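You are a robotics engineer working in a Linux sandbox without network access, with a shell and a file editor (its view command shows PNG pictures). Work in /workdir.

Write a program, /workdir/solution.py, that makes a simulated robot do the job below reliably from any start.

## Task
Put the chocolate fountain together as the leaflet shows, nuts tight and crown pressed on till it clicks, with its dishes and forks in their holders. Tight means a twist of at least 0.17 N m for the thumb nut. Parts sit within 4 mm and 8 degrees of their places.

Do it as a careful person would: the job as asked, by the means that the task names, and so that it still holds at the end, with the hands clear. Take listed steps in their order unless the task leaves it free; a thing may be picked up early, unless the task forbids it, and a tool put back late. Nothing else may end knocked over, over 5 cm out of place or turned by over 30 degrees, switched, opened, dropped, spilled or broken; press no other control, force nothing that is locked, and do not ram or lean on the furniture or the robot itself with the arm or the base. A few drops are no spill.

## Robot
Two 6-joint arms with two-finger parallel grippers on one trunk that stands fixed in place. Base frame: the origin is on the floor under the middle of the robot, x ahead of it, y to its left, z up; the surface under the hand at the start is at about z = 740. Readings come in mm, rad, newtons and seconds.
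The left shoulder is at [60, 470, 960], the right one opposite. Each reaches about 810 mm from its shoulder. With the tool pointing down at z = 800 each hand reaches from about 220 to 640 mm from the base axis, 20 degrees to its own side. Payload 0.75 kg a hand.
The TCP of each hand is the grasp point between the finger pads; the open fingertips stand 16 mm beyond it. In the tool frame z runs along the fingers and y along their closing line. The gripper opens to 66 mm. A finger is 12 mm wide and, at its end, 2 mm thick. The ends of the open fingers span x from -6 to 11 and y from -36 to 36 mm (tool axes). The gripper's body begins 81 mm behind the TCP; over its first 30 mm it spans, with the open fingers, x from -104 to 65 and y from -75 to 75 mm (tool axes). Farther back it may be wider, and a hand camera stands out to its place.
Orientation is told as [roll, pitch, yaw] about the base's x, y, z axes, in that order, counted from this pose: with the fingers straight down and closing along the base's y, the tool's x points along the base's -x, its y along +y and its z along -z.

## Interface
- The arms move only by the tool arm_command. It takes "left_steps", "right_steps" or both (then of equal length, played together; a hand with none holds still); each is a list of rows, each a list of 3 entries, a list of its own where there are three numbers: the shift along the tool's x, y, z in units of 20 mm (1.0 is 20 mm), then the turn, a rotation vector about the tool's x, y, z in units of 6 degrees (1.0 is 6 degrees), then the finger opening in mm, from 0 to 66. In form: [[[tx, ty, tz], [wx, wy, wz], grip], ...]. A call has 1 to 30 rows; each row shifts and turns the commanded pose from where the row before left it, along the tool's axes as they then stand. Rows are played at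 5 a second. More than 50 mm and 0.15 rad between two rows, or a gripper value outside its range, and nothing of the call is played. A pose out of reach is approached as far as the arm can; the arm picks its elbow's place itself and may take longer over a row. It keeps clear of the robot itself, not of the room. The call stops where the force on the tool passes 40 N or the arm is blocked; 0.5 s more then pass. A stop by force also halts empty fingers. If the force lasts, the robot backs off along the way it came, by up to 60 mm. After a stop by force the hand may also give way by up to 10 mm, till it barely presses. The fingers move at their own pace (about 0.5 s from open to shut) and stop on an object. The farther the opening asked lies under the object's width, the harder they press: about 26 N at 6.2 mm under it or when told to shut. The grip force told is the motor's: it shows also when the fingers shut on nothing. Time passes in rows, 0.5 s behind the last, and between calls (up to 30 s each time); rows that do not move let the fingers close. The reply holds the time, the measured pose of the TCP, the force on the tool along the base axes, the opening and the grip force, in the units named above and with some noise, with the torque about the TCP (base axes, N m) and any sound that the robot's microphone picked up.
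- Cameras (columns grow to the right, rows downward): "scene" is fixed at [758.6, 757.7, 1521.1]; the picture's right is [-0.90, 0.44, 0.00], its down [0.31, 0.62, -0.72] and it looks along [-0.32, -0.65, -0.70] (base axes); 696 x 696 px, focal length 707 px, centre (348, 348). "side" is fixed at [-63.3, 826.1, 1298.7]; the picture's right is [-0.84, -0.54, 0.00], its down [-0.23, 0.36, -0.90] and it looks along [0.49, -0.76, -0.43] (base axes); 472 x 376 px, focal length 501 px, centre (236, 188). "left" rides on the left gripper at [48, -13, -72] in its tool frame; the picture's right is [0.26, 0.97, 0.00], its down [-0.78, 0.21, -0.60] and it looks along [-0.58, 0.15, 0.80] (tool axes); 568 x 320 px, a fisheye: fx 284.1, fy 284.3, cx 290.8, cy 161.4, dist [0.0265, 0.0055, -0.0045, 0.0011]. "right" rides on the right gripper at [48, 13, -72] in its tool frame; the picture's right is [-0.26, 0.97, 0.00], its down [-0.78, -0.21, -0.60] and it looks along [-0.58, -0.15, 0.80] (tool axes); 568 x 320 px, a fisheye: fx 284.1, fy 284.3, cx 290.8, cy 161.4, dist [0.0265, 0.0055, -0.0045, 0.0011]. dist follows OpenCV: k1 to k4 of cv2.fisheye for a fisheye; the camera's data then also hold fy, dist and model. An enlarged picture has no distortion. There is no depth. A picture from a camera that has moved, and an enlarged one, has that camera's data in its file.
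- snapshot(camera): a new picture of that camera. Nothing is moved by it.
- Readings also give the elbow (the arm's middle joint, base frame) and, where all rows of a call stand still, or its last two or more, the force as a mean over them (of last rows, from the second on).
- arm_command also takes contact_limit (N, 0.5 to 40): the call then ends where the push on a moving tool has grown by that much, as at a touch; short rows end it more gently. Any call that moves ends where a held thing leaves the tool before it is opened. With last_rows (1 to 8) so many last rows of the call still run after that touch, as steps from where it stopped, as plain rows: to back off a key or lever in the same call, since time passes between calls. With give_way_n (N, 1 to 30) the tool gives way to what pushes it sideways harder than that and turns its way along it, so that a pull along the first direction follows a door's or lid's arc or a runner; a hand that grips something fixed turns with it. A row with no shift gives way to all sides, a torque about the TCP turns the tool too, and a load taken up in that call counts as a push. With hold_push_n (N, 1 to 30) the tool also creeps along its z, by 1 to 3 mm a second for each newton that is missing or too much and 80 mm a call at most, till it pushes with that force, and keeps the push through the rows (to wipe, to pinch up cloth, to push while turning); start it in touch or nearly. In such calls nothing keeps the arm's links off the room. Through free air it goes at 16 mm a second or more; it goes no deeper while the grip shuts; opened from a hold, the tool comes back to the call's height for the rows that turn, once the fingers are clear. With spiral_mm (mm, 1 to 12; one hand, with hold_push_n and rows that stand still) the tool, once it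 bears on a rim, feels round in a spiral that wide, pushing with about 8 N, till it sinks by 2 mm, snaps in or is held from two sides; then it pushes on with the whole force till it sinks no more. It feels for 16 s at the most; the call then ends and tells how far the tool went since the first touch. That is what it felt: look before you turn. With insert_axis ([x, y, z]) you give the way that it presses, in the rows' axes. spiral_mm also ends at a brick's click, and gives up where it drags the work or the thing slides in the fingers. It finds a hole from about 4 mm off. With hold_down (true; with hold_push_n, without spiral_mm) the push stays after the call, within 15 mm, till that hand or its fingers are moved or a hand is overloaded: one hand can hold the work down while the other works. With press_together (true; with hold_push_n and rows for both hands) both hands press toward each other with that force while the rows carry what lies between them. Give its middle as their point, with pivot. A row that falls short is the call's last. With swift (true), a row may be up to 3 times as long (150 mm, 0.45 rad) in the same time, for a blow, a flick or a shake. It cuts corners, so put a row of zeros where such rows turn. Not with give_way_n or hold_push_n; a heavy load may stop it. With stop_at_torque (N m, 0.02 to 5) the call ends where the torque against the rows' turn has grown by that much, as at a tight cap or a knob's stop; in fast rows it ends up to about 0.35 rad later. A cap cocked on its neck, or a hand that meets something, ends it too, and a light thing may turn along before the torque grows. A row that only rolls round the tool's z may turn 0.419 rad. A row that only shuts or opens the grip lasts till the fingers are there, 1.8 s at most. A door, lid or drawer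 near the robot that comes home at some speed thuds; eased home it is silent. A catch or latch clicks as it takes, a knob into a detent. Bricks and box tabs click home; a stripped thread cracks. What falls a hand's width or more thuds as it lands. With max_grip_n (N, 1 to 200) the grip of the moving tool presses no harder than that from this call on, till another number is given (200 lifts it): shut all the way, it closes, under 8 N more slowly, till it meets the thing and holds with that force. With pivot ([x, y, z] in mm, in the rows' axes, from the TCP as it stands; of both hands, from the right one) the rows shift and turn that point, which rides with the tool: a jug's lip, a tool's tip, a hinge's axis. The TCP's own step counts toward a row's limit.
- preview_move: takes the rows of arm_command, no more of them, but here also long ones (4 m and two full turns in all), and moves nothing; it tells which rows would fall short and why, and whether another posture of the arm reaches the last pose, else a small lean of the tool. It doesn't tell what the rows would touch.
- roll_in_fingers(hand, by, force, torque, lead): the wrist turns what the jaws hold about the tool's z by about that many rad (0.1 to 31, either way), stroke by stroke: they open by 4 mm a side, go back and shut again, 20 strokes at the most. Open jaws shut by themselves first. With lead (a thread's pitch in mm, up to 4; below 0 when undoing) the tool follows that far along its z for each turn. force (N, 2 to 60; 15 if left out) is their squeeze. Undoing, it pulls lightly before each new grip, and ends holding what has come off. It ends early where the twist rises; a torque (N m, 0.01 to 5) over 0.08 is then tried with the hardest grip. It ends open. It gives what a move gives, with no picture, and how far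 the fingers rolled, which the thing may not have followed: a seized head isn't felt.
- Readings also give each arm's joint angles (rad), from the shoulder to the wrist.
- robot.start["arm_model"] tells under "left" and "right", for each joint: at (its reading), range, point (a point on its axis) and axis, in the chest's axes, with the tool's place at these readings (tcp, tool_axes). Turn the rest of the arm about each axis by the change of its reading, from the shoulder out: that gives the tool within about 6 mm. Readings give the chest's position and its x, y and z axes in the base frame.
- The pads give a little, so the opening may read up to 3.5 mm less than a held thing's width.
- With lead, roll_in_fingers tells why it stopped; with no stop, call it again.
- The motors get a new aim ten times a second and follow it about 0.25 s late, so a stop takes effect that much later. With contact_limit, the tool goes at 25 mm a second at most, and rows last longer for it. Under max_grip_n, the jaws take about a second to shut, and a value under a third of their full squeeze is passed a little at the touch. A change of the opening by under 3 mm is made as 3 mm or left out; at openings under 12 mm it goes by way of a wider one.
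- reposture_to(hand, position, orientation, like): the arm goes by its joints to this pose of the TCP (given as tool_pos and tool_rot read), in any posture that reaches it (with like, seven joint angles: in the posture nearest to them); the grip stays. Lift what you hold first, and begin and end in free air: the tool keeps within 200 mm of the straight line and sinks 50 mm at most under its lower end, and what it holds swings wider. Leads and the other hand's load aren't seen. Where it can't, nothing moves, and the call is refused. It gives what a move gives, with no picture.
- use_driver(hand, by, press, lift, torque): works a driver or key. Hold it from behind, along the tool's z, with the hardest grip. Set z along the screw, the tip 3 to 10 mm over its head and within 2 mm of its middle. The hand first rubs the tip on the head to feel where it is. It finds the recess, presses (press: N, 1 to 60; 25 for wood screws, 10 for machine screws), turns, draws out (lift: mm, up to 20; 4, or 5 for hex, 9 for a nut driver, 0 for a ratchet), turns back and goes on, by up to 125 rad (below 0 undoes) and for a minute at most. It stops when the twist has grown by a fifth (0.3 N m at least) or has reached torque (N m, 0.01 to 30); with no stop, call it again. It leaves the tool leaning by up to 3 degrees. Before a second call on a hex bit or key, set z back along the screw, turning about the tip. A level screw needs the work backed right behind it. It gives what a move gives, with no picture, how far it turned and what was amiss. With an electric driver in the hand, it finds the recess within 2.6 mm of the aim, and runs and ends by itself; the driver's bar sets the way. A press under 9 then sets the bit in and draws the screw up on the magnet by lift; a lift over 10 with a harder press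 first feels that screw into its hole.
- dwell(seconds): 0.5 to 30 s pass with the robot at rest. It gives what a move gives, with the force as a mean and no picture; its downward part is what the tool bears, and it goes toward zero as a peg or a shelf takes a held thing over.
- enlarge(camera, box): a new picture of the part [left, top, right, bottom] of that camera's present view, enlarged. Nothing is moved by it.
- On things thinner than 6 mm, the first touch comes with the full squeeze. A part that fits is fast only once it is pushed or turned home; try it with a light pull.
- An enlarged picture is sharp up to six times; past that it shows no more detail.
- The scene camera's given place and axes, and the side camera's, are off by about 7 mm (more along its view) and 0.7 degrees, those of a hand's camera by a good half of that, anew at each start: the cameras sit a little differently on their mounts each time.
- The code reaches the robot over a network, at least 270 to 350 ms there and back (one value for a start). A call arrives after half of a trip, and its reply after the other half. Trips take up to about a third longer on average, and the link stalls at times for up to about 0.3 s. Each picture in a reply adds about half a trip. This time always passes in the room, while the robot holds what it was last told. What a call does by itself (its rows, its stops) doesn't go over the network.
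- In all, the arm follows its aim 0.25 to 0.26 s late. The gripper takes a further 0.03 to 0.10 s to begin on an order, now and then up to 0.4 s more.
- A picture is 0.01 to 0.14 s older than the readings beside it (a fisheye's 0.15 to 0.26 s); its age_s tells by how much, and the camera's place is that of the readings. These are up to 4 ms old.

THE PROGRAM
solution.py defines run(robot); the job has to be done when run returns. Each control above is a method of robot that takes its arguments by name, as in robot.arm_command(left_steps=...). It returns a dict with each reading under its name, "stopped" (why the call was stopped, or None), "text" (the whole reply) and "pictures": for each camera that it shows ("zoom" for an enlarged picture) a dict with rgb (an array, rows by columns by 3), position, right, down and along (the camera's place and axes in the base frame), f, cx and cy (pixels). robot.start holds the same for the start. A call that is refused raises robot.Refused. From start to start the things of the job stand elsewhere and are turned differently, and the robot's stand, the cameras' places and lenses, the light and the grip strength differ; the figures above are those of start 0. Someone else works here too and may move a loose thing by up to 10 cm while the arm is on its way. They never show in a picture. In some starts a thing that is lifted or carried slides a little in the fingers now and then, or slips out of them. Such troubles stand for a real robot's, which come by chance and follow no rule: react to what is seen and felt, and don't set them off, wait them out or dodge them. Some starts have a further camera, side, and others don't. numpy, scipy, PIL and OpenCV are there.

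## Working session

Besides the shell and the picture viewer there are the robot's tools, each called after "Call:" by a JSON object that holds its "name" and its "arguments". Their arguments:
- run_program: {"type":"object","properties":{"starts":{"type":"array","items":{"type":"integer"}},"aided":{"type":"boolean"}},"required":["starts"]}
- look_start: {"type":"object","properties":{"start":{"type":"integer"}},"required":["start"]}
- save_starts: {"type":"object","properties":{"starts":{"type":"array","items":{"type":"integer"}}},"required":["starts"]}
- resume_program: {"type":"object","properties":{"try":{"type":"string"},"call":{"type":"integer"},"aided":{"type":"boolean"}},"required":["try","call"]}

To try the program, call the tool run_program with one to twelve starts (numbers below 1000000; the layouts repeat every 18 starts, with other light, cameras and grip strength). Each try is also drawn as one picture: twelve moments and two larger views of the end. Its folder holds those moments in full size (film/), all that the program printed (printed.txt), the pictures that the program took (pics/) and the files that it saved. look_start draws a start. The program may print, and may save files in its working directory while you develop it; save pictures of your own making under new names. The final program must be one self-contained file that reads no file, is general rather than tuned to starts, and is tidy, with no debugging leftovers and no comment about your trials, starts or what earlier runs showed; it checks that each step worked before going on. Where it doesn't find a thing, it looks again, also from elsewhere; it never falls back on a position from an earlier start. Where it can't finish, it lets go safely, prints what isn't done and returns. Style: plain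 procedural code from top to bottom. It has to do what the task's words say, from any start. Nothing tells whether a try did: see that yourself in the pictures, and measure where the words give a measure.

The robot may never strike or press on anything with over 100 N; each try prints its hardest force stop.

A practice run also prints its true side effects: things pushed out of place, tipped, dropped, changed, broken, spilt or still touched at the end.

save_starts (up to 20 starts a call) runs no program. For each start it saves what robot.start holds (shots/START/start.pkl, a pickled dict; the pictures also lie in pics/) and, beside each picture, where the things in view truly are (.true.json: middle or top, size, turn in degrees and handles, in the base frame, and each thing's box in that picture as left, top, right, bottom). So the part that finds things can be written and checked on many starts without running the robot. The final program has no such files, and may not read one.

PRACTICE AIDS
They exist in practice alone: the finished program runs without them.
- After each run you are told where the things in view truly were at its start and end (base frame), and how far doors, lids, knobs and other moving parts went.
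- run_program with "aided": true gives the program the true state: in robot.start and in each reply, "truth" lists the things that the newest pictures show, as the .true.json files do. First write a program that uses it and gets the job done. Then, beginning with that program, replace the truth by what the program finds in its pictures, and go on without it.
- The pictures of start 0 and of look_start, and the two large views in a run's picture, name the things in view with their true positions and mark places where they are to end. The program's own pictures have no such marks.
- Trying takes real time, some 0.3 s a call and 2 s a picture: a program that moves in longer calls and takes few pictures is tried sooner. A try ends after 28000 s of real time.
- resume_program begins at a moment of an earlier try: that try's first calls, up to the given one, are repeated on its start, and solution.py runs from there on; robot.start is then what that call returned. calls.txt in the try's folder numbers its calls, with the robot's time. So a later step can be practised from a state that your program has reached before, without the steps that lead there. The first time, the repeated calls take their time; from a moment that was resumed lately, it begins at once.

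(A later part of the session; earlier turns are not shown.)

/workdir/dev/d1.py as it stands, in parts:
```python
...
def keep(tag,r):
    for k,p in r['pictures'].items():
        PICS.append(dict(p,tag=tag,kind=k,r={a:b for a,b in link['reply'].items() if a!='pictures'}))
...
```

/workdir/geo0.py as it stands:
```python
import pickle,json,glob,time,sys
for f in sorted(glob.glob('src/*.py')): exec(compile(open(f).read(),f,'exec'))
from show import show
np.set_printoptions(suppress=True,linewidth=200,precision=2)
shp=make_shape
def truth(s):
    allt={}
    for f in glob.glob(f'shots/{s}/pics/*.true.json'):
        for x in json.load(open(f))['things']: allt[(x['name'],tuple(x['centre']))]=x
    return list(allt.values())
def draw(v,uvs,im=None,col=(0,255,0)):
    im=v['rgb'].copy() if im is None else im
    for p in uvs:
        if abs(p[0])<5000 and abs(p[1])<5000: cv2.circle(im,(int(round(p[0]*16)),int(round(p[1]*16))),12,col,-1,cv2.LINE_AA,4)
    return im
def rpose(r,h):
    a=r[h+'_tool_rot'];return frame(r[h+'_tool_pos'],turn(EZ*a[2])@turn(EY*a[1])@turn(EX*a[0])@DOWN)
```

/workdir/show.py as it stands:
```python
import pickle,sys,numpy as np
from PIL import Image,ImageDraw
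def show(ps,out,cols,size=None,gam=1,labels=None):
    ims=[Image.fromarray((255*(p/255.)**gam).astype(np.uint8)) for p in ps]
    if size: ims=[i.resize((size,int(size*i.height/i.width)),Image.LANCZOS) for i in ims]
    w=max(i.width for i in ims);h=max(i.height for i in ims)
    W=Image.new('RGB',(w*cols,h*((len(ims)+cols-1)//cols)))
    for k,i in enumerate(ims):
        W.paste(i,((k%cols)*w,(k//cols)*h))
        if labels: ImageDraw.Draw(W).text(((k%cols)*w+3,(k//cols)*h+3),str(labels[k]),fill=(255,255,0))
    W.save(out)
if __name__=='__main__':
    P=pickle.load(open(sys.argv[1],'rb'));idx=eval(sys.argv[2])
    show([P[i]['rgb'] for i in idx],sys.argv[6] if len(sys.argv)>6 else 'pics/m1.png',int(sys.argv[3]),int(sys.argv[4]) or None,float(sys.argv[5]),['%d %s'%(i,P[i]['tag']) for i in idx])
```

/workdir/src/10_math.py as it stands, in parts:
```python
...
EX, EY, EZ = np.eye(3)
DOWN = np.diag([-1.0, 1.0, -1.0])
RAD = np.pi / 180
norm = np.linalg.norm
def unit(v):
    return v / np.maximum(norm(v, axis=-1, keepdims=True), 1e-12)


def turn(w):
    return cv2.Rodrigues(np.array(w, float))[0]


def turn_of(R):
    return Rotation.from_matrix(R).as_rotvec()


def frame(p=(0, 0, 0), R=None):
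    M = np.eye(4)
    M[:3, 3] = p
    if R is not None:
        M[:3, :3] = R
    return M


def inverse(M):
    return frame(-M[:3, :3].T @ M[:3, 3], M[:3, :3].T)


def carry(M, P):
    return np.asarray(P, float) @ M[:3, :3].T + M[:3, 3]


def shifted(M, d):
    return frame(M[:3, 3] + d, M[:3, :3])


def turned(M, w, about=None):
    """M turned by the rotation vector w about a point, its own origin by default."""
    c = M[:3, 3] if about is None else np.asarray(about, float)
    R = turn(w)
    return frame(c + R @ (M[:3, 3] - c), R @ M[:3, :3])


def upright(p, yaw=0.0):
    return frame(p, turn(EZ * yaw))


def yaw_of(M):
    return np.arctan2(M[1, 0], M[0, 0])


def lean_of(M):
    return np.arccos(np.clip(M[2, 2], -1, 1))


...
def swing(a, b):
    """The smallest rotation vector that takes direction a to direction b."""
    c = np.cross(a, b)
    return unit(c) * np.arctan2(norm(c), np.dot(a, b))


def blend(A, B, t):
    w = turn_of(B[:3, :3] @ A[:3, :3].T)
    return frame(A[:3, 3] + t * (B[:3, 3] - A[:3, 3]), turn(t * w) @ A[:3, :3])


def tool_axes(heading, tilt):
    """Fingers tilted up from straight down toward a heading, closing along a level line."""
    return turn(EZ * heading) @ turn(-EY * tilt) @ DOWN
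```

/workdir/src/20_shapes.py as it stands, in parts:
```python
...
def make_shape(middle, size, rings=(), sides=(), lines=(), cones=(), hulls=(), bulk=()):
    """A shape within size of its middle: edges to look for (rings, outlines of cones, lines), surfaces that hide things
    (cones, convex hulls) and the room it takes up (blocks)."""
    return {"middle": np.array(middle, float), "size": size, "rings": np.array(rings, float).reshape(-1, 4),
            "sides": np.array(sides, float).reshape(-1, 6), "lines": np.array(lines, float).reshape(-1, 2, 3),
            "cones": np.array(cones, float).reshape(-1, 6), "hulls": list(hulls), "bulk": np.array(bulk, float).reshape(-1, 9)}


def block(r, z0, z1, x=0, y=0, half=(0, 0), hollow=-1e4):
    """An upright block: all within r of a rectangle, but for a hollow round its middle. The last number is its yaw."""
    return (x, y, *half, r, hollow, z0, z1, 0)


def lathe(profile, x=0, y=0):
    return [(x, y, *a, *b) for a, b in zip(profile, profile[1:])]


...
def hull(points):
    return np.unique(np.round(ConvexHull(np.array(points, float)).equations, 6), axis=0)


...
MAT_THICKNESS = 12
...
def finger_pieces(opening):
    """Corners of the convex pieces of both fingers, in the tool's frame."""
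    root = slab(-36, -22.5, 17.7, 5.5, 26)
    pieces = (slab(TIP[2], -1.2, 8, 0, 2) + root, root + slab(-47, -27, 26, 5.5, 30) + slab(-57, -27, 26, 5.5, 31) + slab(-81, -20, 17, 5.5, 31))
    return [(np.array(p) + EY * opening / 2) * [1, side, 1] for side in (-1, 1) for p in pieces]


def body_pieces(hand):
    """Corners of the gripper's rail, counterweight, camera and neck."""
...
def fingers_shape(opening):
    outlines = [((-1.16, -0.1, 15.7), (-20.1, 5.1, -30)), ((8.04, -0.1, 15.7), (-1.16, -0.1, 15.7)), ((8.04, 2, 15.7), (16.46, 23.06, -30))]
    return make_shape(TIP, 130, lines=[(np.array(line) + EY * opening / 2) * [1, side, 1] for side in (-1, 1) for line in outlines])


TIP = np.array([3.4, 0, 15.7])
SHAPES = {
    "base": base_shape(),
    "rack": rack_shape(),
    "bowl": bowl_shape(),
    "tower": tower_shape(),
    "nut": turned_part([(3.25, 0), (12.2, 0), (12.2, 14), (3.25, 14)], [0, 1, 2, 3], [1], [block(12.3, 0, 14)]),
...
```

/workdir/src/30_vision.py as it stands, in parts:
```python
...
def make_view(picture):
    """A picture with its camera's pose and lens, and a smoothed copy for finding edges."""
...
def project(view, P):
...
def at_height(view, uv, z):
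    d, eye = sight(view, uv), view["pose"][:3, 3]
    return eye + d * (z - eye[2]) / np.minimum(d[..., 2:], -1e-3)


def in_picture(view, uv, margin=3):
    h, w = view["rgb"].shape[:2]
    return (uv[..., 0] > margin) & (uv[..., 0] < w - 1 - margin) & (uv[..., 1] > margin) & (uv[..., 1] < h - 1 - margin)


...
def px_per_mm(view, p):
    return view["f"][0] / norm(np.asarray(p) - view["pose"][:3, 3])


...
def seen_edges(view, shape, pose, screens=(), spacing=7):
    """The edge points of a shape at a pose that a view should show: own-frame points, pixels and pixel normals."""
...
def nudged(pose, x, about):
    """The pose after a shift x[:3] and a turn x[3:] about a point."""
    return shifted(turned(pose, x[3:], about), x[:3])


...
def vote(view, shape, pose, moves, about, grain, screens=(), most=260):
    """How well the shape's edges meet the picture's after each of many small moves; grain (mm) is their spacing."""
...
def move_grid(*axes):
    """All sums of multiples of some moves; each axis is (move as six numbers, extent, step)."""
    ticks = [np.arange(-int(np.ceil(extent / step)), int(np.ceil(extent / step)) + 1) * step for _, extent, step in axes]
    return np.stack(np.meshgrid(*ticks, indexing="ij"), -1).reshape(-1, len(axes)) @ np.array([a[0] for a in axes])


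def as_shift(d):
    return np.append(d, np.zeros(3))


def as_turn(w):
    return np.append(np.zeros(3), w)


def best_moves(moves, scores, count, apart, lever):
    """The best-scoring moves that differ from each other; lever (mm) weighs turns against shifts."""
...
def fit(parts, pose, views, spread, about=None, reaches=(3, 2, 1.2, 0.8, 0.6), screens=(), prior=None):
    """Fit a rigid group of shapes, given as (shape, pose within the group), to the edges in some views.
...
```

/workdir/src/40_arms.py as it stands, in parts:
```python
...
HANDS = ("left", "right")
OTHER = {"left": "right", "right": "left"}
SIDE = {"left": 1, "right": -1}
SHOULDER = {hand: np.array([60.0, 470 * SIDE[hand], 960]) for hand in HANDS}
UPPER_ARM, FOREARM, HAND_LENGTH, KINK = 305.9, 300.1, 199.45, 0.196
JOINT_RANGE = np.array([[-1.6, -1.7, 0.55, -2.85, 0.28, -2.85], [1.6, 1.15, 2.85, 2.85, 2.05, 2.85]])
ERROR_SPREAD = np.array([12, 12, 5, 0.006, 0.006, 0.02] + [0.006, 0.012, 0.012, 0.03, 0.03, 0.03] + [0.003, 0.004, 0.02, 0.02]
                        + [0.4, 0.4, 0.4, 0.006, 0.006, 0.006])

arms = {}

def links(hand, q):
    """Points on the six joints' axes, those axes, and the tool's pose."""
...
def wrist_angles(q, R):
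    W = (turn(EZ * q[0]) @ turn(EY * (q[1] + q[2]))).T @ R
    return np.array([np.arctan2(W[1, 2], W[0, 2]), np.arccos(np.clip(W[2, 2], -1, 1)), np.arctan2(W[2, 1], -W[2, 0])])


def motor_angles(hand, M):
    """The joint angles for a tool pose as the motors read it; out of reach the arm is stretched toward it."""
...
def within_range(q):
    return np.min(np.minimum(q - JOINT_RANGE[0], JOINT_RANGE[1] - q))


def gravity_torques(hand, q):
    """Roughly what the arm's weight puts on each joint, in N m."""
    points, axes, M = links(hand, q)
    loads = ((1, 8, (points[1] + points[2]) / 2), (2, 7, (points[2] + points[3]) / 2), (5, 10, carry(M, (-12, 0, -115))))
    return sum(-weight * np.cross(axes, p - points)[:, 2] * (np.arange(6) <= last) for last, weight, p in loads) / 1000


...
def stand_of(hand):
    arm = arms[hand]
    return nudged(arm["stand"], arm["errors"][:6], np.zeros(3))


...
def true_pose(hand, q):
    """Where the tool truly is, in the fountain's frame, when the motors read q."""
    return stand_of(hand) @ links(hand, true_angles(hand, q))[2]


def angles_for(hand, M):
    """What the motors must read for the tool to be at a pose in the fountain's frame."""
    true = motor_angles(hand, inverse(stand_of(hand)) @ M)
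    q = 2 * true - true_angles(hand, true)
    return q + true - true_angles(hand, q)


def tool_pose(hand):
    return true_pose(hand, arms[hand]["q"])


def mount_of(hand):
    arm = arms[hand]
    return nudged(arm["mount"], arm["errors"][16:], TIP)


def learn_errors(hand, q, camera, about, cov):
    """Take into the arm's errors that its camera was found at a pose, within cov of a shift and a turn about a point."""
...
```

```bash
cd /workdir
python3 - <<'E'
s=open('src/40_arms.py').read()
a=s.index('ERROR_SPREAD');b=s.index('arms = {}')
s=s[:a]+'''ERROR_SPREAD = np.array([12, 12, 5, 0.005, 0.005, 0.02] + [0.005, 0.006, 0.006, 0.035, 0.035, 0.035]
                        + [0.0007, 0.001, 0.008, 0.008] + [0.4, 0.4, 0.4, 0.008, 0.008, 0.008])

'''+s[b:]
open('src/40_arms.py','w').write(s)
E
cat > src/45_room.py <<'E'


# ---------------------------------------------------------------- room to move in

things = []
SCENERY = np.array([block(0, -100, 0, -20, 0, (194, 489)), block(0, -100, -MAT_THICKNESS, 150, 0, (405, 1500)),
                    block(0, -20, 330, 330, -320, (112, 220)), block(0, -100, 900, 0, -900, (900, 150))])


def surface_points(pieces, step=9):
    points = []
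    for corners in pieces:
        for a, b, c in corners[ConvexHull(corners).simplices]:
            n = int(max(norm(b - a), norm(c - a), norm(c - b)) / step * 2) + 1
            points += [a + (b - a) * i / n + (c - a) * j / n for i in range(n + 1) for j in range(n + 1 - i)]
    points = np.vstack(list(pieces) + [points])
    return np.vstack(list(pieces) + [points[np.unique(np.round(points / step), axis=0, return_index=True)[1]]])


FINGER_POINTS = surface_points(finger_pieces(1e-3), 6)
BODY_POINTS = {hand: surface_points(body_pieces(hand), 13) for hand in HANDS}


def hand_points(hand, opening):
    return np.vstack([FINGER_POINTS + np.sign(FINGER_POINTS[:, 1:2]) * EY * opening / 2, BODY_POINTS[hand]])


def thing_points(thing):
    """Points on the outside of a thing, in its own frame."""
    a = np.arange(20)[:, None] * np.pi / 10
    around = np.hstack([np.cos(a), np.sin(a)])
    return np.vstack([np.column_stack([around * r + np.sign(around) * (hx, hy) + (x, y), z + 0 * a])
                      for x, y, hx, hy, r, _, z0, z1, _ in SHAPES[thing["name"]]["bulk"]
                      for z in np.linspace(z0, z1, int((z1 - z0) / 25) + 2)])


def bulk_of(thing, pose=None):
    pose = thing["pose"] if pose is None else pose
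    bulk = SHAPES[thing["name"]]["bulk"].copy()
    if lean_of(pose) > 15 * RAD:
        return np.array([block(r + hy, p[2] - r - hy, p[2] + r, *p[:2]) for x, y, _, hy, r, _, z0, z1, _ in bulk
                         for p in carry(pose, [(x, y, z) for z in np.linspace(z0, z1, int((z1 - z0) / 10) + 2)])])
    middles = carry(pose, np.column_stack([bulk[:, :2], bulk[:, 7]]))
    bulk[:, :2], bulk[:, 8] = middles[:, :2], yaw_of(pose)
    bulk[:, 6:8] += middles[:, 2:] - bulk[:, 7:8]
    return bulk


def arm_line(hand, q):
    """Points along the upper arm and the forearm."""
    points = carry(stand_of(hand), links(hand, q)[0][1:4])
    return np.vstack([np.linspace(points[0], points[1], 6)[2:], np.linspace(points[1], points[2], 9)[1:]])


def obstacles(hand, skip=(), other_arm=True):
    """The blocks that a hand has to keep clear of."""
    blocks = [SCENERY] + [bulk_of(t) for t in things if not any(t is s for s in list(skip) + [arms[hand]["holds"]])]
    if other_arm:
        other = OTHER[hand]
        balls = [(p, 55) for p in arm_line(other, arms[other]["q"])]
        balls += [(carry(tool_pose(other), p), r) for p, r in (((0, 0, -25), 55), ((0, -40, -96), 55), ((0, 40, -96), 55),
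                                                               ((-85, 0, -118), 50), ((50, 0, -82), 30), ((-10, 0, -160), 55))]
        blocks.append([block(r, p[2] - r, p[2] + r, *p[:2]) for p, r in balls])
    return np.vstack(blocks)


def distances(P, blocks):
    """From each point to each block; below zero inside."""
    x, y, hx, hy, r, hollow, z0, z1, yaw = blocks.T
    dx, dy, z = P[:, :1] - x, P[:, 1:2] - y, P[:, 2:]
    u, v = np.abs(dx * np.cos(yaw) + dy * np.sin(yaw)) - hx, np.abs(dy * np.cos(yaw) - dx * np.sin(yaw)) - hy
    d = np.hypot(np.maximum(u, 0), np.maximum(v, 0)) + np.minimum(np.maximum(u, v), 0)
    side, up = np.maximum(d - r, hollow - d), np.maximum(z - z1, z0 - z)
    return np.hypot(np.maximum(side, 0), np.maximum(up, 0)) + np.minimum(np.maximum(side, up), 0)


def gap(P, blocks, most=60):
    """The least distance between some points and some blocks, up to most."""
    middle = (P.min(0) + P.max(0)) / 2
    near = distances(middle[None], blocks)[0] < norm(P - middle, axis=1).max() + most
    return min(most, distances(P, blocks[near]).min()) if near.any() else most


def clearance(hand, q, points, blocks):
    """How far the arm, with some points that ride on its tool, is from the blocks."""
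    return min(gap(carry(true_pose(hand, q), points), blocks), gap(arm_line(hand, q), blocks, 100) - 40)


def leg(hand, a, b, level):
    """Joint angles from a to b: straight through the joints, or so that a held thing only turns about the vertical."""
    count = int(np.max(np.abs(b - a) * [20, 20, 15, 8, 9, 8])) + 1
    path = np.linspace(a, b, count + 1)
    if not level:
        return path[1:]
    A, B = links(hand, a)[2], links(hand, b)[2]
    heading = yaw_of(B @ inverse(A))
    for angle in (heading, heading - np.sign(heading) * 2 * np.pi):
        count = max(count, int(abs(angle) * 9) + 1)
        path, tipped = np.linspace(a, b, count + 1), turned(B, -EZ * angle)
        for q, t in zip(path, np.linspace(0, 1, count + 1)):
            q[3:] = wrist_angles(q, turn(EZ * angle * t) @ blend(A, tipped, t)[:3, :3])
        if path[:, 4].min() > 0.2 and np.abs(path[:, 3:]).max() < 2.95 and np.abs(np.diff(path, axis=0)).max() < 0.5:
            return path[1:]
    return None


def drawn_back(hand, q, up, back):
    """The same attitude with the wrist raised and drawn toward the shoulder."""
    M = links(hand, q)[2]
    wrist = M[:3, 3] - M[:3, 2] * HAND_LENGTH - SHOULDER[hand]
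    height = min(wrist[2] + up, 400)
    out = np.clip(norm(wrist[:2]) - back, 200, np.sqrt(580 ** 2 - height ** 2))
    return motor_angles(hand, shifted(M, np.append(unit(wrist[:2]) * out, height) - wrist))


def route(hand, start, goal, points, blocks, level):
    """A path of joint angles that keeps clear of the blocks, or None."""
    ends = [(true_pose(hand, q)[:3, 3], clearance(hand, q, points, blocks) - 3) for q in (start, goal)]
    known = {}

    def free(q):
        p = true_pose(hand, q)[:3, 3]
        return clearance(hand, q, points, blocks) > min([28] + [room + 0.15 * norm(p - end) for end, room in ends])

    def clear_leg(a, b):
        key = a.tobytes() + b.tobytes()
        if key not in known:
            path = leg(hand, a, b, level)
            known[key] = path if path is not None and all(free(q) for q in path[::-1]) else None
        return known[key]

    def ways_out(q):
        detours = [drawn_back(hand, q, up, back) for up in (0, 70, 150, 260) for back in (0, 90, 200) if up or back]
        return [q] + [d for d in detours if within_range(d) > -0.05]

    def length(stops):
        return sum(norm((b - a) * [2, 2, 1.5, 0.5, 0.7, 0.4]) for a, b in zip(stops, stops[1:]))

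    for stops in sorted(([start, a, b, goal] for a in ways_out(start) for b in ways_out(goal)), key=length):
        legs = [(a, b) for a, b in zip(stops, stops[1:]) if a is not b]
        if all(clear_leg(*pair) is not None for pair in legs[:1] + legs[:0:-1]):
            return np.vstack([clear_leg(*pair) for pair in legs])
    return None
E
cat > src/50_moves.py <<'E'


# ---------------------------------------------------------------- moving

class Trouble(Exception):
    """A step did not work out."""


link = {}
PARKED = {hand: np.array([0.25 * SIDE[hand], -0.45, 1.85, 0, 1.5, 0]) for hand in HANDS}


def read(reply):
    for hand, arm in arms.items():
        roll, pitch, yaw = reply[hand + "_tool_rot"]
        arm["q"] = motor_angles(hand, frame(reply[hand + "_tool_pos"], turn(EZ * yaw) @ turn(EY * pitch) @ turn(EX * roll) @ DOWN))
        arm["width"] = reply[hand + "_width"]
        if arm["holds"] is not None:
            arm["holds"]["pose"] = tool_pose(hand) @ arm["holds"]["in hand"]
    link["reply"] = reply
    return reply


def reposture(hand, q):
    """Go by the joints to an aim that is then known exactly."""
    M = links(hand, q)[2]
    angles = Rotation.from_matrix(M[:3, :3] @ DOWN).as_euler("xyz")
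    read(link["robot"].reposture_to(hand=hand, position=M[:3, 3].tolist(), orientation=angles.tolist()))
    arms[hand]["aim"] = q


def send(hand, aims, grips=None, **options):
    """Play a row for each aim, given as motor angles; rows that are too long are split."""
    arm = arms[hand]
    grips = np.broadcast_to(arm["grip"] if grips is None else np.clip(grips, 0, 66), len(aims))
    rows, here = [], links(hand, arm["aim"])[2]
    for q, grip in zip(aims, grips):
        goal, start = links(hand, q)[2], here
        step = inverse(start) @ goal
        count = int(max(norm(step[:3, 3]) / 49, norm(turn_of(step[:3, :3])) / 0.147)) + 1
        for k in range(count):
            there = blend(start, goal, (k + 1) / count)
            step, here = inverse(here) @ there, there
            rows.append([(step[:3, 3] / 20).tolist(), (turn_of(step[:3, :3]) / (6 * RAD)).tolist(), float(grip)])
    arm["aim"], arm["grip"] = np.array(aims[-1]), grips[-1]
    for k in range(0, len(rows), 30):
        reply = read(link["robot"].arm_command(**{hand + "_steps": rows[k:k + 30]}, **options))
        if reply["stopped"]:
            reposture(hand, arm["q"] + lag(hand, arm["q"], 0))
            raise Trouble("the %s arm was stopped: %s" % (hand, reply["stopped"]))
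    return reply


def lag(hand, q, way):
    """How far the aim must lead each joint against sag and friction when it turns one way (1), the other (-1) or rests."""
    arm = arms[hand]
    load = np.ones(6)
    load[1] = 0.1 + 0.9 * gravity_torques(hand, q)[1] / 8
    return (arm["sag"] + way * arm["rub"]) * load


def follow(hand, path, grip=None, free=True, **options):
    """Make the joints pass through a path and rest at its end. A free move also teaches their sag and friction."""
    arm = arms[hand]
    ways = np.clip(np.diff(np.vstack([arm["q"], path]), axis=0) / [0.0006, 0.0012, 0.0015, 0.002, 0.002, 0.002], -1, 1)
    aims = [q + lag(hand, q, way) for q, way in zip(path, ways)]
    reply = send(hand, aims + [aims[-1], path[-1] + lag(hand, path[-1], 0)], grip, **options)
    miss = np.clip(path[-1] - arm["q"], -0.012, 0.012)
    if free:
        moving = np.abs(ways[-1]) > 0.99
        arm["sag"] += miss * np.where(moving, 0.4, [0.4, 0, 0.3, 0.4, 0.4, 0.4])
        arm["rub"][1:3] = np.maximum(arm["rub"] + 0.4 * miss * ways[-1] * moving, 0.003)[1:3]
    return reply


def miss_of(hand, M, point):
    """How far a point that rides on the tool is from where it would be with the tool at M, and by what angle."""
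    here = tool_pose(hand)
    return carry(here, point) - carry(M, point), norm(turn_of(here[:3, :3] @ M[:3, :3].T))


def settle(hand, M, slack=0.7, point=TIP, tries=5):
    """Correct the arm's trailing until the tool is at a pose."""
    q = angles_for(hand, M)
    for _ in range(tries):
        off, angle = miss_of(hand, M, point)
        if norm(off * [1, 1, 0.6]) < slack and angle < slack * 0.6 * RAD:
            break
        follow(hand, [q])


def straight(hand, M, step=12.0, start=None):
    """The joint angles along a straight line of the tool, slowing at its end."""
    start = tool_pose(hand) if start is None else start
    count = int(max(norm(M[:3, 3] - start[:3, 3]), 200 * norm(turn_of(M[:3, :3] @ start[:3, :3].T))) / step) + 1
    return [angles_for(hand, blend(start, M, t)) for t in list((np.arange(count) + 0.7) / count) + [1]]


def glide(hand, M, step=12.0, grip=None, free=True):
    return follow(hand, straight(hand, M, step), grip, free)


def riding_points(hand, opening=None):
    arm = arms[hand]
    points = hand_points(hand, arm["width"] if opening is None else opening)
    return points if arm["holds"] is None else np.vstack([points, carry(arm["holds"]["in hand"], thing_points(arm["holds"]))])


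def travel(hand, q, grip=None):
    """Go to some joint angles on a free route, with a held thing kept level."""
    arm = arms[hand]
    points = riding_points(hand, max(arm["width"], grip or 0))
    path = route(hand, arm["q"], q, points, obstacles(hand), arm["holds"] is not None)
    if path is None and norm(arms[OTHER[hand]]["q"] - PARKED[OTHER[hand]]) > 0.2 and arms[OTHER[hand]]["holds"] is None:
        travel(OTHER[hand], PARKED[OTHER[hand]])
        return travel(hand, q, grip)
    if path is None:
        raise Trouble("there is no free way for the %s arm" % hand)
    path = np.vstack([arm["q"], path])
    eased = [0.7 * path[0] + 0.3 * path[1]] + list(path[1:-1]) + [0.3 * path[-2] + 0.7 * path[-1], 0.07 * path[-2] + 0.93 * path[-1], q]
    follow(hand, eased, grip)


def grip_at(hand, opening, force=200):
    """Move only the fingers; gives the width at which they come to rest."""
    send(hand, [arms[hand]["aim"]], opening, max_grip_n=force)
    return arms[hand]["width"]
E
cat > src/60_seeing.py <<'E'


# ---------------------------------------------------------------- looking

cameras = {}
BODY_SHAPES = {hand: make_shape((-15, 0, -125), 130, hulls=[hull(p) for p in body_pieces(hand)]) for hand in HANDS}
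LINK_SHAPE = make_shape((0, 0, 150), 200, cones=lathe([(0, -40), (42, -40), (42, 330), (0, 330)]))


def arm_screens(hand, own):
    """The parts of an arm that may be in the way of a camera; for its own camera only the fingers."""
    tool, wide = tool_pose(hand), np.array([1.04, 1.01, 1.0])
    pieces = [hull(np.vstack([p * wide + d for d in np.vstack([np.eye(3), -np.eye(3)]) * (0.5 if own else 2)]))
              for p in finger_pieces(arms[hand]["width"])]
    screens = [(make_shape((0, 0, -35), 100, hulls=pieces), tool)]
    if not own:
        points = carry(stand_of(hand), links(hand, arms[hand]["q"])[0][1:4])
        screens += [(LINK_SHAPE, frame(a, turn(swing(EZ, b - a)))) for a, b in zip(points, points[1:])]
        screens.append((BODY_SHAPES[hand], tool))
    return screens


def thing_screens(*skip):
    return [(SHAPES[t["name"]], t["pose"]) for t in things if not any(t is s for s in skip)]


def lens_of(name):
    """A camera's whole view as it stands now, without a new picture."""
    pose = tool_pose(name) @ mount_of(name) if name in HANDS else cameras[name]["pose"]
    return dict(cameras[name], pose=pose, name=name, screens=[s for hand in HANDS for s in arm_screens(hand, hand == name)])


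def look(name, points=None):
    """A new picture of a camera, enlarged to hold some points; None if they are out of its view."""
    lens = lens_of(name)
    if points is None:
        picture = link["robot"].snapshot(camera=name)["pictures"][name]
    else:
        size = np.array(lens["rgb"].shape[1::-1])
        ahead = unit(points - lens["pose"][:3, 3]) @ lens["pose"][:3, 2] > 0.55
        uv = project(lens, points[ahead])
        if not in_picture(lens, uv).any():
            return None
        low, high = np.clip(uv.min(0) - 6, 0, size), np.clip(uv.max(0) + 6, 0, size)
        box = np.round(np.append(low, high)).astype(int).tolist()
        picture = link["robot"].enlarge(camera=name, box=box)["pictures"]["zoom"]
    return dict(make_view(picture), pose=lens["pose"], name=name, screens=lens["screens"])


def around(p, r):
    return np.asarray(p, float) + r * np.vstack([np.eye(3), -np.eye(3), unit(np.array(np.meshgrid(*[(-1, 1)] * 3)).reshape(3, -1).T)])


def extent(thing, margin, pose=None):
    P = carry(thing["pose"] if pose is None else pose, thing_points(thing))
    return np.vstack([P + d for d in around((0, 0, 0), margin)[:6]])


def fixed_parts():
    return [(SHAPES[t["name"]], t["pose"]) for t in things if t.get("landmark")]


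def loose_screens():
    return [(SHAPES[t["name"]], t["pose"]) for t in things if not t.get("landmark")]


def find_camera(view, doubt):
    """Correct a view's pose from the fountain's fixed parts in it; doubt (mm) is how far off they may appear."""
    eye, axes, parts = view["pose"][:3, 3], view["pose"][:3, :3], fixed_parts()
    far = norm(eye - SHAPES["base"]["middle"])
    starts = [np.eye(4)]
    if doubt > 4:
        step = max(doubt / 12, 2) / far
        moves = move_grid(*[(as_turn(axes[:, k]), doubt / far, step) for k in (0, 1)], (as_turn(axes[:, 2]), doubt / 400, 1.5 * RAD))
        scores = vote(view, *parts[0], moves, eye, step * far, loose_screens())
        starts = [nudged(np.eye(4), move, eye) for move in best_moves(moves, scores, 3, 8, far)]
    reaches = [r for r in (8, 6, 4, 3, 2, 1.2, 0.8) if r <= max(doubt, 2)]
    fits = [fit(parts, start, [view], [doubt] * 3 + [doubt / 300] * 3, reaches=reaches, screens=loose_screens(), prior=np.eye(4)) for start in starts]
    best = max(fits, key=lambda f: f["found"])
    if best["found"] < 0.4 or best["count"] < 40:
        return None
    view["pose"] = inverse(best["pose"]) @ view["pose"]
    view["screens"] = [(shape, inverse(best["pose"]) @ pose) for shape, pose in view["screens"]]
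    return best


def calibrate_mount(hand):
    """Find where a hand's camera sits from the outlines of the open fingers."""
    arm, shape = arms[hand], fingers_shape(arms[hand]["width"])
    view = dict(look(hand, carry(tool_pose(hand), around((3, 0, 0), 50))), pose=arm["mount"], screens=[])
    fine, tried = move_grid(*[(as_shift(e), 3, 1.5) for e in np.eye(3)]), []
    for coarse in move_grid(*[(as_shift(e), 12, 6) for e in np.eye(3)]):
        scores = vote(view, shape, frame(coarse[:3]), fine, TIP, 1.5)
        tried.append((scores.max(), coarse[:3] + fine[scores.argmax(), :3]))
    fits = [fit([(shape, np.eye(4))], frame(shift), [view], [5] * 3 + [0.6 * RAD] * 3, about=arm["mount"][:3, 3],
                reaches=(2, 1.5, 1, 0.6, 0.4, 0.3), prior=np.eye(4)) for _, shift in sorted(tried, key=lambda t: -t[0])[:4]]
    best = max(fits, key=lambda f: f["found"])
    if best["found"] > 0.75:
        arm["mount"] = inverse(best["pose"]) @ arm["mount"]
    return best["found"] > 0.75


def red_spot(view):
    """The middle of the motor housing, taken as the largest red patch."""
    rgb = cv2.GaussianBlur(view["rgb"], (0, 0), 1.5).astype(float)
    red = (rgb[..., 0] > 1.7 * rgb[..., 1:].max(2)) & (rgb[..., 0] > 45)
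    count, _, stats, middles = cv2.connectedComponentsWithStats(red.astype(np.uint8))
    if count < 2:
        return None
    k = 1 + stats[1:, 4].argmax()
    p = at_height(view, middles[k], 52)
    return p if stats[k, 4] > 8000 * px_per_mm(view, p) ** 2 else None


def move_origin(M):
    """Make the pose M the origin of the frame that everything is told in."""
    for arm in arms.values():
        arm["stand"] = inverse(M) @ arm["stand"]
    for camera in cameras.values():
        camera["pose"] = inverse(M) @ camera["pose"]


def find_base(name):
    """Put the origin under the fountain's base, as one camera shows it."""
    p = red_spot(look(name))
    view = None if p is None else look(name, around(p, 230))
    if view is None:
        return False
    moves, tried = move_grid((as_shift(EX), 32, 4), (as_shift(EY), 32, 4), (as_turn(EZ), 3 * RAD, 1.5 * RAD)), []
    for yaw in np.arange(-42, 43, 7) * RAD:
        pose = upright(p * [1, 1, 0], yaw)
        scores = vote(view, SHAPES["base"], pose, moves, p, 4)
        tried.append((scores.max(), nudged(pose, moves[scores.argmax()], p)))
    move_origin(max(tried, key=lambda t: t[0])[1])
    return True


def calibrate_fixed(name):
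    view = look(name, np.vstack([extent(t, 25) for t in things if t.get("landmark")]))
    if view is not None and find_camera(view, 35):
        cameras[name].update(pose=view["pose"], known=True)


def calibrate_hand(hand, doubt):
    """Learn the arm's errors from a look at the fountain's fixed parts; gives the view if that worked."""
    view = look(hand, np.vstack([extent(t, 0) for t in things if t.get("landmark")]))
    best = None if view is None else find_camera(view, doubt)
    if best:
        learn_errors(hand, arms[hand]["q"], view["pose"], SHAPES["base"]["middle"], 0.5 * best["cov"])
    return view if best else None


def gaze(hand, at, heading, tilt, far, roll=0.0):
    """The joint angles that put a point into the free upper part of the hand camera's picture."""
    R = tool_axes(heading, tilt) @ turn(EZ * roll)
    mount = arms[hand]["mount"]
    return angles_for(hand, frame(at - R @ (mount[:3, 3] + far * unit(mount[:3, 2] - 0.33 * mount[:3, 1])), R))


def get_bearings(robot):
    """Find the fountain's base, and from it the true poses of the cameras and the hands."""
    link["robot"] = robot
    to_mat = frame((0, 0, -740 - MAT_THICKNESS))
    for hand in HANDS:
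        arms[hand] = {"stand": to_mat, "errors": np.zeros(len(ERROR_SPREAD)), "cov": np.diag(ERROR_SPREAD ** 2), "grip": 66.0, "holds": None,
                      "sag": np.array([0, -0.026, -0.012, 0, 0, 0]), "rub": np.array([0.003, 0.021, 0.011, 0.003, 0.003, 0.003])}
    read(robot.start)
    for name, picture in robot.start["pictures"].items():
        cameras[name] = make_view(picture)
        cameras[name]["pose"] = to_mat @ cameras[name]["pose"]
        if name in HANDS:
            arms[name]["mount"] = inverse(tool_pose(name)) @ cameras[name]["pose"]
    for hand in HANDS:
        reposture(hand, PARKED[hand])
    things.extend({"name": name, "pose": frame(p), "landmark": True} for name, p in (("base", (0, 0, 0)), ("rack", (145, 0, 0))))
    fixed = [name for name in cameras if name not in HANDS]
    if not any(find_base(name) for name in fixed):
        raise Trouble("the fountain's base is not to be seen")
    for name in fixed:
        calibrate_fixed(name)
    for hand in HANDS:
        side, doubt, mounted = SIDE[hand], 40, False
        for heading, tilt, far, roll in ((-25, 20, 400, 0), (-75, 10, 360, 0), (-40, 35, 380, 70), (-50, 0, 380, -60)):
            travel(hand, gaze(hand, np.array([0, 30.0 * side, 30]), side * heading * RAD, tilt * RAD, far, side * roll * RAD), 66)
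            mounted = mounted or calibrate_mount(hand)
            if mounted and calibrate_hand(hand, doubt):
                doubt = 15
        if doubt > 15:
            raise Trouble("the %s hand's camera does not find the base" % hand)
        travel(hand, PARKED[hand])
E
cat > dev/lib.py <<'E'
import pickle, time, os, sys, base64
np.set_printoptions(suppress=True, linewidth=200, precision=2)
DEV = {'n': 0, 'calls': 0, 'views': [], 'verbose': True}
def now(): return link['reply']['time_s']
def say(*a): print('[%.0f]' % now(), *a)
def ptxt(M): return '%s lean %s yaw %.2f' % (M[:3, 3], M[:2, 2] / RAD, yaw_of(M) / RAD)
def draw(im, uvs, col=(0, 255, 0)):
    for p in uvs:
        if abs(p[0]) < 5000 and abs(p[1]) < 5000: cv2.circle(im, (int(round(p[0] * 16)), int(round(p[1] * 16))), 12, col, -1, cv2.LINE_AA, 4)
    return im
def snap(view, parts, tag, screens=()):
    im = (255 * (view['rgb'] / 255) ** 0.75).astype(np.uint8)
    for k, (s, M) in enumerate(parts): draw(im, seen_edges(view, s, M, list(screens) + [p for i, p in enumerate(parts) if i != k])[1])
    DEV['n'] += 1; os.makedirs('ov', exist_ok=True)
    cv2.imwrite('ov/%03d_%s_%s.jpg' % (DEV['n'], view.get('name'), tag.replace(' ', '_')), im[..., ::-1])
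_look = look
def look(name, points=None):
    v = _look(name, points)
    if v is not None:
        v['id'] = len(DEV['views'])
        DEV['views'].append({'id': v['id'], 't': now(), 'name': name, 'png': cv2.imencode('.png', v['rgb'])[1], 'view': {k: x for k, x in v.items() if k not in ('rgb', 'soft')},
                             'things': [(t['name'], t['pose'].copy()) for t in things]})
    return v
_find_camera = find_camera
def find_camera(view, doubt):
    b = _find_camera(view, doubt)
    if b: say('cam', view['name'], 'v%d' % view['id'], 'found %.2f n %d' % (b['found'], b['count']), 'shift', carry(b['pose'], [0, 0, 70]) - [0, 0, 70], turn_of(b['pose'][:3, :3]) / RAD)
    else: say('cam', view['name'], 'v%d' % view['id'], 'FAILED')
    snap(view, fixed_parts(), 'cam', loose_screens())
    return b
class Counting:
    def __init__(s, robot): s.r = robot; s.start = robot.start; s.Refused = robot.Refused
    def __getattr__(s, k):
        f = getattr(s.r, k)
        def g(**kw):
            r = f(**kw); DEV['calls'] += 1
            if 'ound' in r['text'] and ('sound' in r['text'] or 'Sound' in r['text']): print('   SOUND', [l for l in r['text'].split('\n') if 'ound' in l])
            return r
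        return g
def checkpoint(tag):
    pickle.dump((arms, things, cameras, DEV['calls'], link['reply']['time_s']), open('cp_%s.pkl' % tag, 'wb')); say('CHECKPOINT', tag, 'call', DEV['calls'])
def restore(robot, path):
    a, t, c, n, _ = pickle.load(open(path, 'rb'))
    arms.update(a); things.extend(t); cameras.update(c); link['robot'] = robot; DEV['calls'] = n
    link['reply'] = {'time_s': _}
NAMES = {'fountain bowl': 'bowl', 'fountain tower': 'tower', 'fountain auger': 'auger', 'large fountain tier': 'large tier', 'medium fountain tier': 'medium tier',
         'small fountain tier': 'small tier', 'sprinkle dish': 'dish', 'dipping fork': 'fork', 'thumb nut': 'nut', 'fountain crown': 'crown'}
def things_from_truth(start):
    import json, glob
    T = {}
    for f in glob.glob('/workdir/shots/%d/pics/*.true.json' % (start % 18)):
        for x in json.load(open(f))['things']: T[x['name'], tuple(x['centre'])] = x
    B = np.array([x['centre'] for x in T.values() if x['name'] == 'fountain base'][0], float); B[2] = 752
    for x in T.values():
        if x['name'] in NAMES:
            n = NAMES[x['name']]; p = np.array(x['centre']) - B; p[2] = 0
            things.append({'name': n, 'pose': upright(p, (x['yaw'] + 90) * RAD)})
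def named(n): return [t for t in things if t['name'] == n]
def run(robot):
    try: main(Counting(robot))
    finally: pickle.dump(DEV['views'], open('views.pkl', 'wb'))
E
cat > dev/d3.py <<'E'
def main(robot):
    get_bearings(robot)
    for h in HANDS:
        e=arms[h]['errors'];print(h,e[:3],e[3:6]*1000,'off',e[6:12]*1000,'sag',e[12:16]*1000,'mount',e[16:19],e[19:]*1000,arms[h]['sag']*1000,arms[h]['rub']*1000)
    things_from_truth(0)
    checkpoint('cal')
E
cat > off.py <<'E'
# offline helpers: fake calibrated arms
exec(open('geo0.py').read())
def fake(base=(515,30)):
    for hand in HANDS:
        m=frame([48.4,-13.1*SIDE[hand],-72.5],turn(np.array([-31.14,-23.87,72.47] if hand=='left' else [-25.83,-33.38,100.84])*RAD))
        arms[hand]={"stand":frame((-base[0],-base[1],-752)),"errors":np.zeros(22),"cov":np.diag(ERROR_SPREAD**2),"grip":66.,"holds":None,"mount":m,"q":PARKED[hand],"width":66.,
        "sag": np.array([0, -0.026, -0.012, 0, 0, 0]), "rub": np.array([0.003, 0.021, 0.011, 0.003, 0.003, 0.003])}
    things.clear();things.extend({"name": name, "pose": frame(p), "landmark": True} for name, p in (("base", (0, 0, 0)), ("rack", (145, 0, 0))))
E
cat > t3.py <<'E'
exec(open('off.py').read())
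print(len(FINGER_POINTS),len(BODY_POINTS['left']))
for b in ((515,30),(515,-20),(465,-20)):
  fake(b)
  for hand in HANDS:
    side=SIDE[hand];q0=PARKED[hand];print(true_pose(hand,q0)[:3,3])
    for heading, tilt, far, roll in ((-25, 20, 400, 0), (-75, 10, 360, 0), (-40, 35, 380, 70), (-50, 0, 380, -60)):
        q=gaze(hand, np.array([0, 30.0 * side, 30]), side * heading * RAD, tilt * RAD, far, side * roll * RAD);t0=time.time()
        p=route(hand,q0,q,hand_points(hand,66),obstacles(hand),False);q0=q
        print(hand,q,'%.2f'%within_range(q),true_pose(hand,q)[:3,3],carry(true_pose(hand,q),hand_points(hand,66))[:,2].min().round(),len(p),'%.2fs'%(time.time()-t0))
E
python3 t3.py
```

```text
754 512
[-196.7   505.95  361.43]
left [-0.96  0.13  1.5   0.18  1.22 -0.56] 0.64 [-165.54   85.66  293.83] 276.0 25 0.05s
left [-0.6   0.48  0.98 -0.11  1.55  0.7 ] 0.43 [-43.28 128.73 284.67] 268.0 11 0.04s
left [-0.58 -0.13  2.06 -0.12  0.6   1.41] 0.32 [-115.14  200.56  243.41] 210.0 17 0.04s
left [-0.84  0.89  0.2   0.    2.05 -1.02] -0.35 [-97.7   40.   290.64] 275.0 28 0.05s
[-196.7  -565.95  361.43]
right [ 1.04  0.3   1.26 -0.2   1.3   0.63] 0.56 [-166.19  -86.89  293.06] 276.0 26 0.05s
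right [ 0.7   0.68  0.63  0.1   1.69 -0.59] 0.08 [ -42.84 -129.99  284.16] 267.0 10 0.04s
right [ 0.73 -0.01  1.93 -0.03  0.61 -1.18] 0.33 [-113.87 -201.37  243.33] 210.0 20 0.05s
right [0.91 0.92 0.2  0.   2.03 1.08] -0.35 [-119.    -71.47  274.46] 259.0 26 0.05s
[-196.7   555.95  361.43]
left [-1.03  0.28  1.29  0.2   1.29 -0.62] 0.57 [-165.54   85.66  293.83] 276.0 26 0.05s
left [-0.68  0.64  0.7  -0.1   1.66  0.61] 0.15 [-43.28 128.73 284.67] 268.0 10 0.04s
left [-0.71 -0.03  1.95  0.01  0.61  1.21] 0.33 [-115.14  200.56  243.41] 210.0 19 0.04s
left [-0.89  0.92  0.2   0.    2.03 -1.07] -0.35 [-115.07   66.13  276.92] 261.0 27 0.05s
[-196.7  -515.95  361.43]
right [ 0.97  0.15  1.47 -0.19  1.22  0.58] 0.63 [-166.19  -86.89  293.06] 276.0 25 0.05s
right [ 0.62  0.5   0.94  0.11  1.56 -0.68] 0.39 [ -42.84 -129.99  284.16] 267.0 11 0.04s
right [ 0.6  -0.11  2.04  0.09  0.6  -1.38] 0.32 [-113.87 -201.37  243.33] 210.0 17 0.04s
right [0.85 0.9  0.2  0.   2.05 1.03] -0.35 [-101.76  -44.66  288.1 ] 272.0 28 0.05s
[-146.7   555.95  361.43]
left [-1.13  0.19  1.41  0.23  1.27 -0.73] 0.47 [-165.54   85.66  293.83] 276.0 28 0.05s
left [-0.75  0.44  1.03 -0.09  1.52  0.56] 0.48 [-43.28 128.73 284.67] 268.0 11 0.04s
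left [-0.82 -0.15  2.08  0.12  0.6   1.02] 0.32 [-115.14  200.56  243.41] 210.0 16 0.04s
left [-0.96  0.9   0.2   0.    2.05 -1.13] -0.35 [-96.59  49.26 287.6 ] 272.0 29 0.05s
[-146.7  -515.95  361.43]
right [ 1.08  0.07  1.58 -0.22  1.22  0.7 ] 0.52 [-166.19  -86.89  293.06] 276.0 27 0.05s
right [ 0.68  0.33  1.21  0.1   1.46 -0.63] 0.59 [ -42.84 -129.99  284.16] 267.0 11 0.03s
right [ 0.71 -0.24  2.17 -0.01  0.6  -1.2 ] 0.32 [-113.87 -201.37  243.33] 210.0 15 0.04s
right [0.92 0.87 0.2  0.   2.07 1.1 ] -0.35 [-83.58 -27.09 300.22] 285.0 30 0.05s
```

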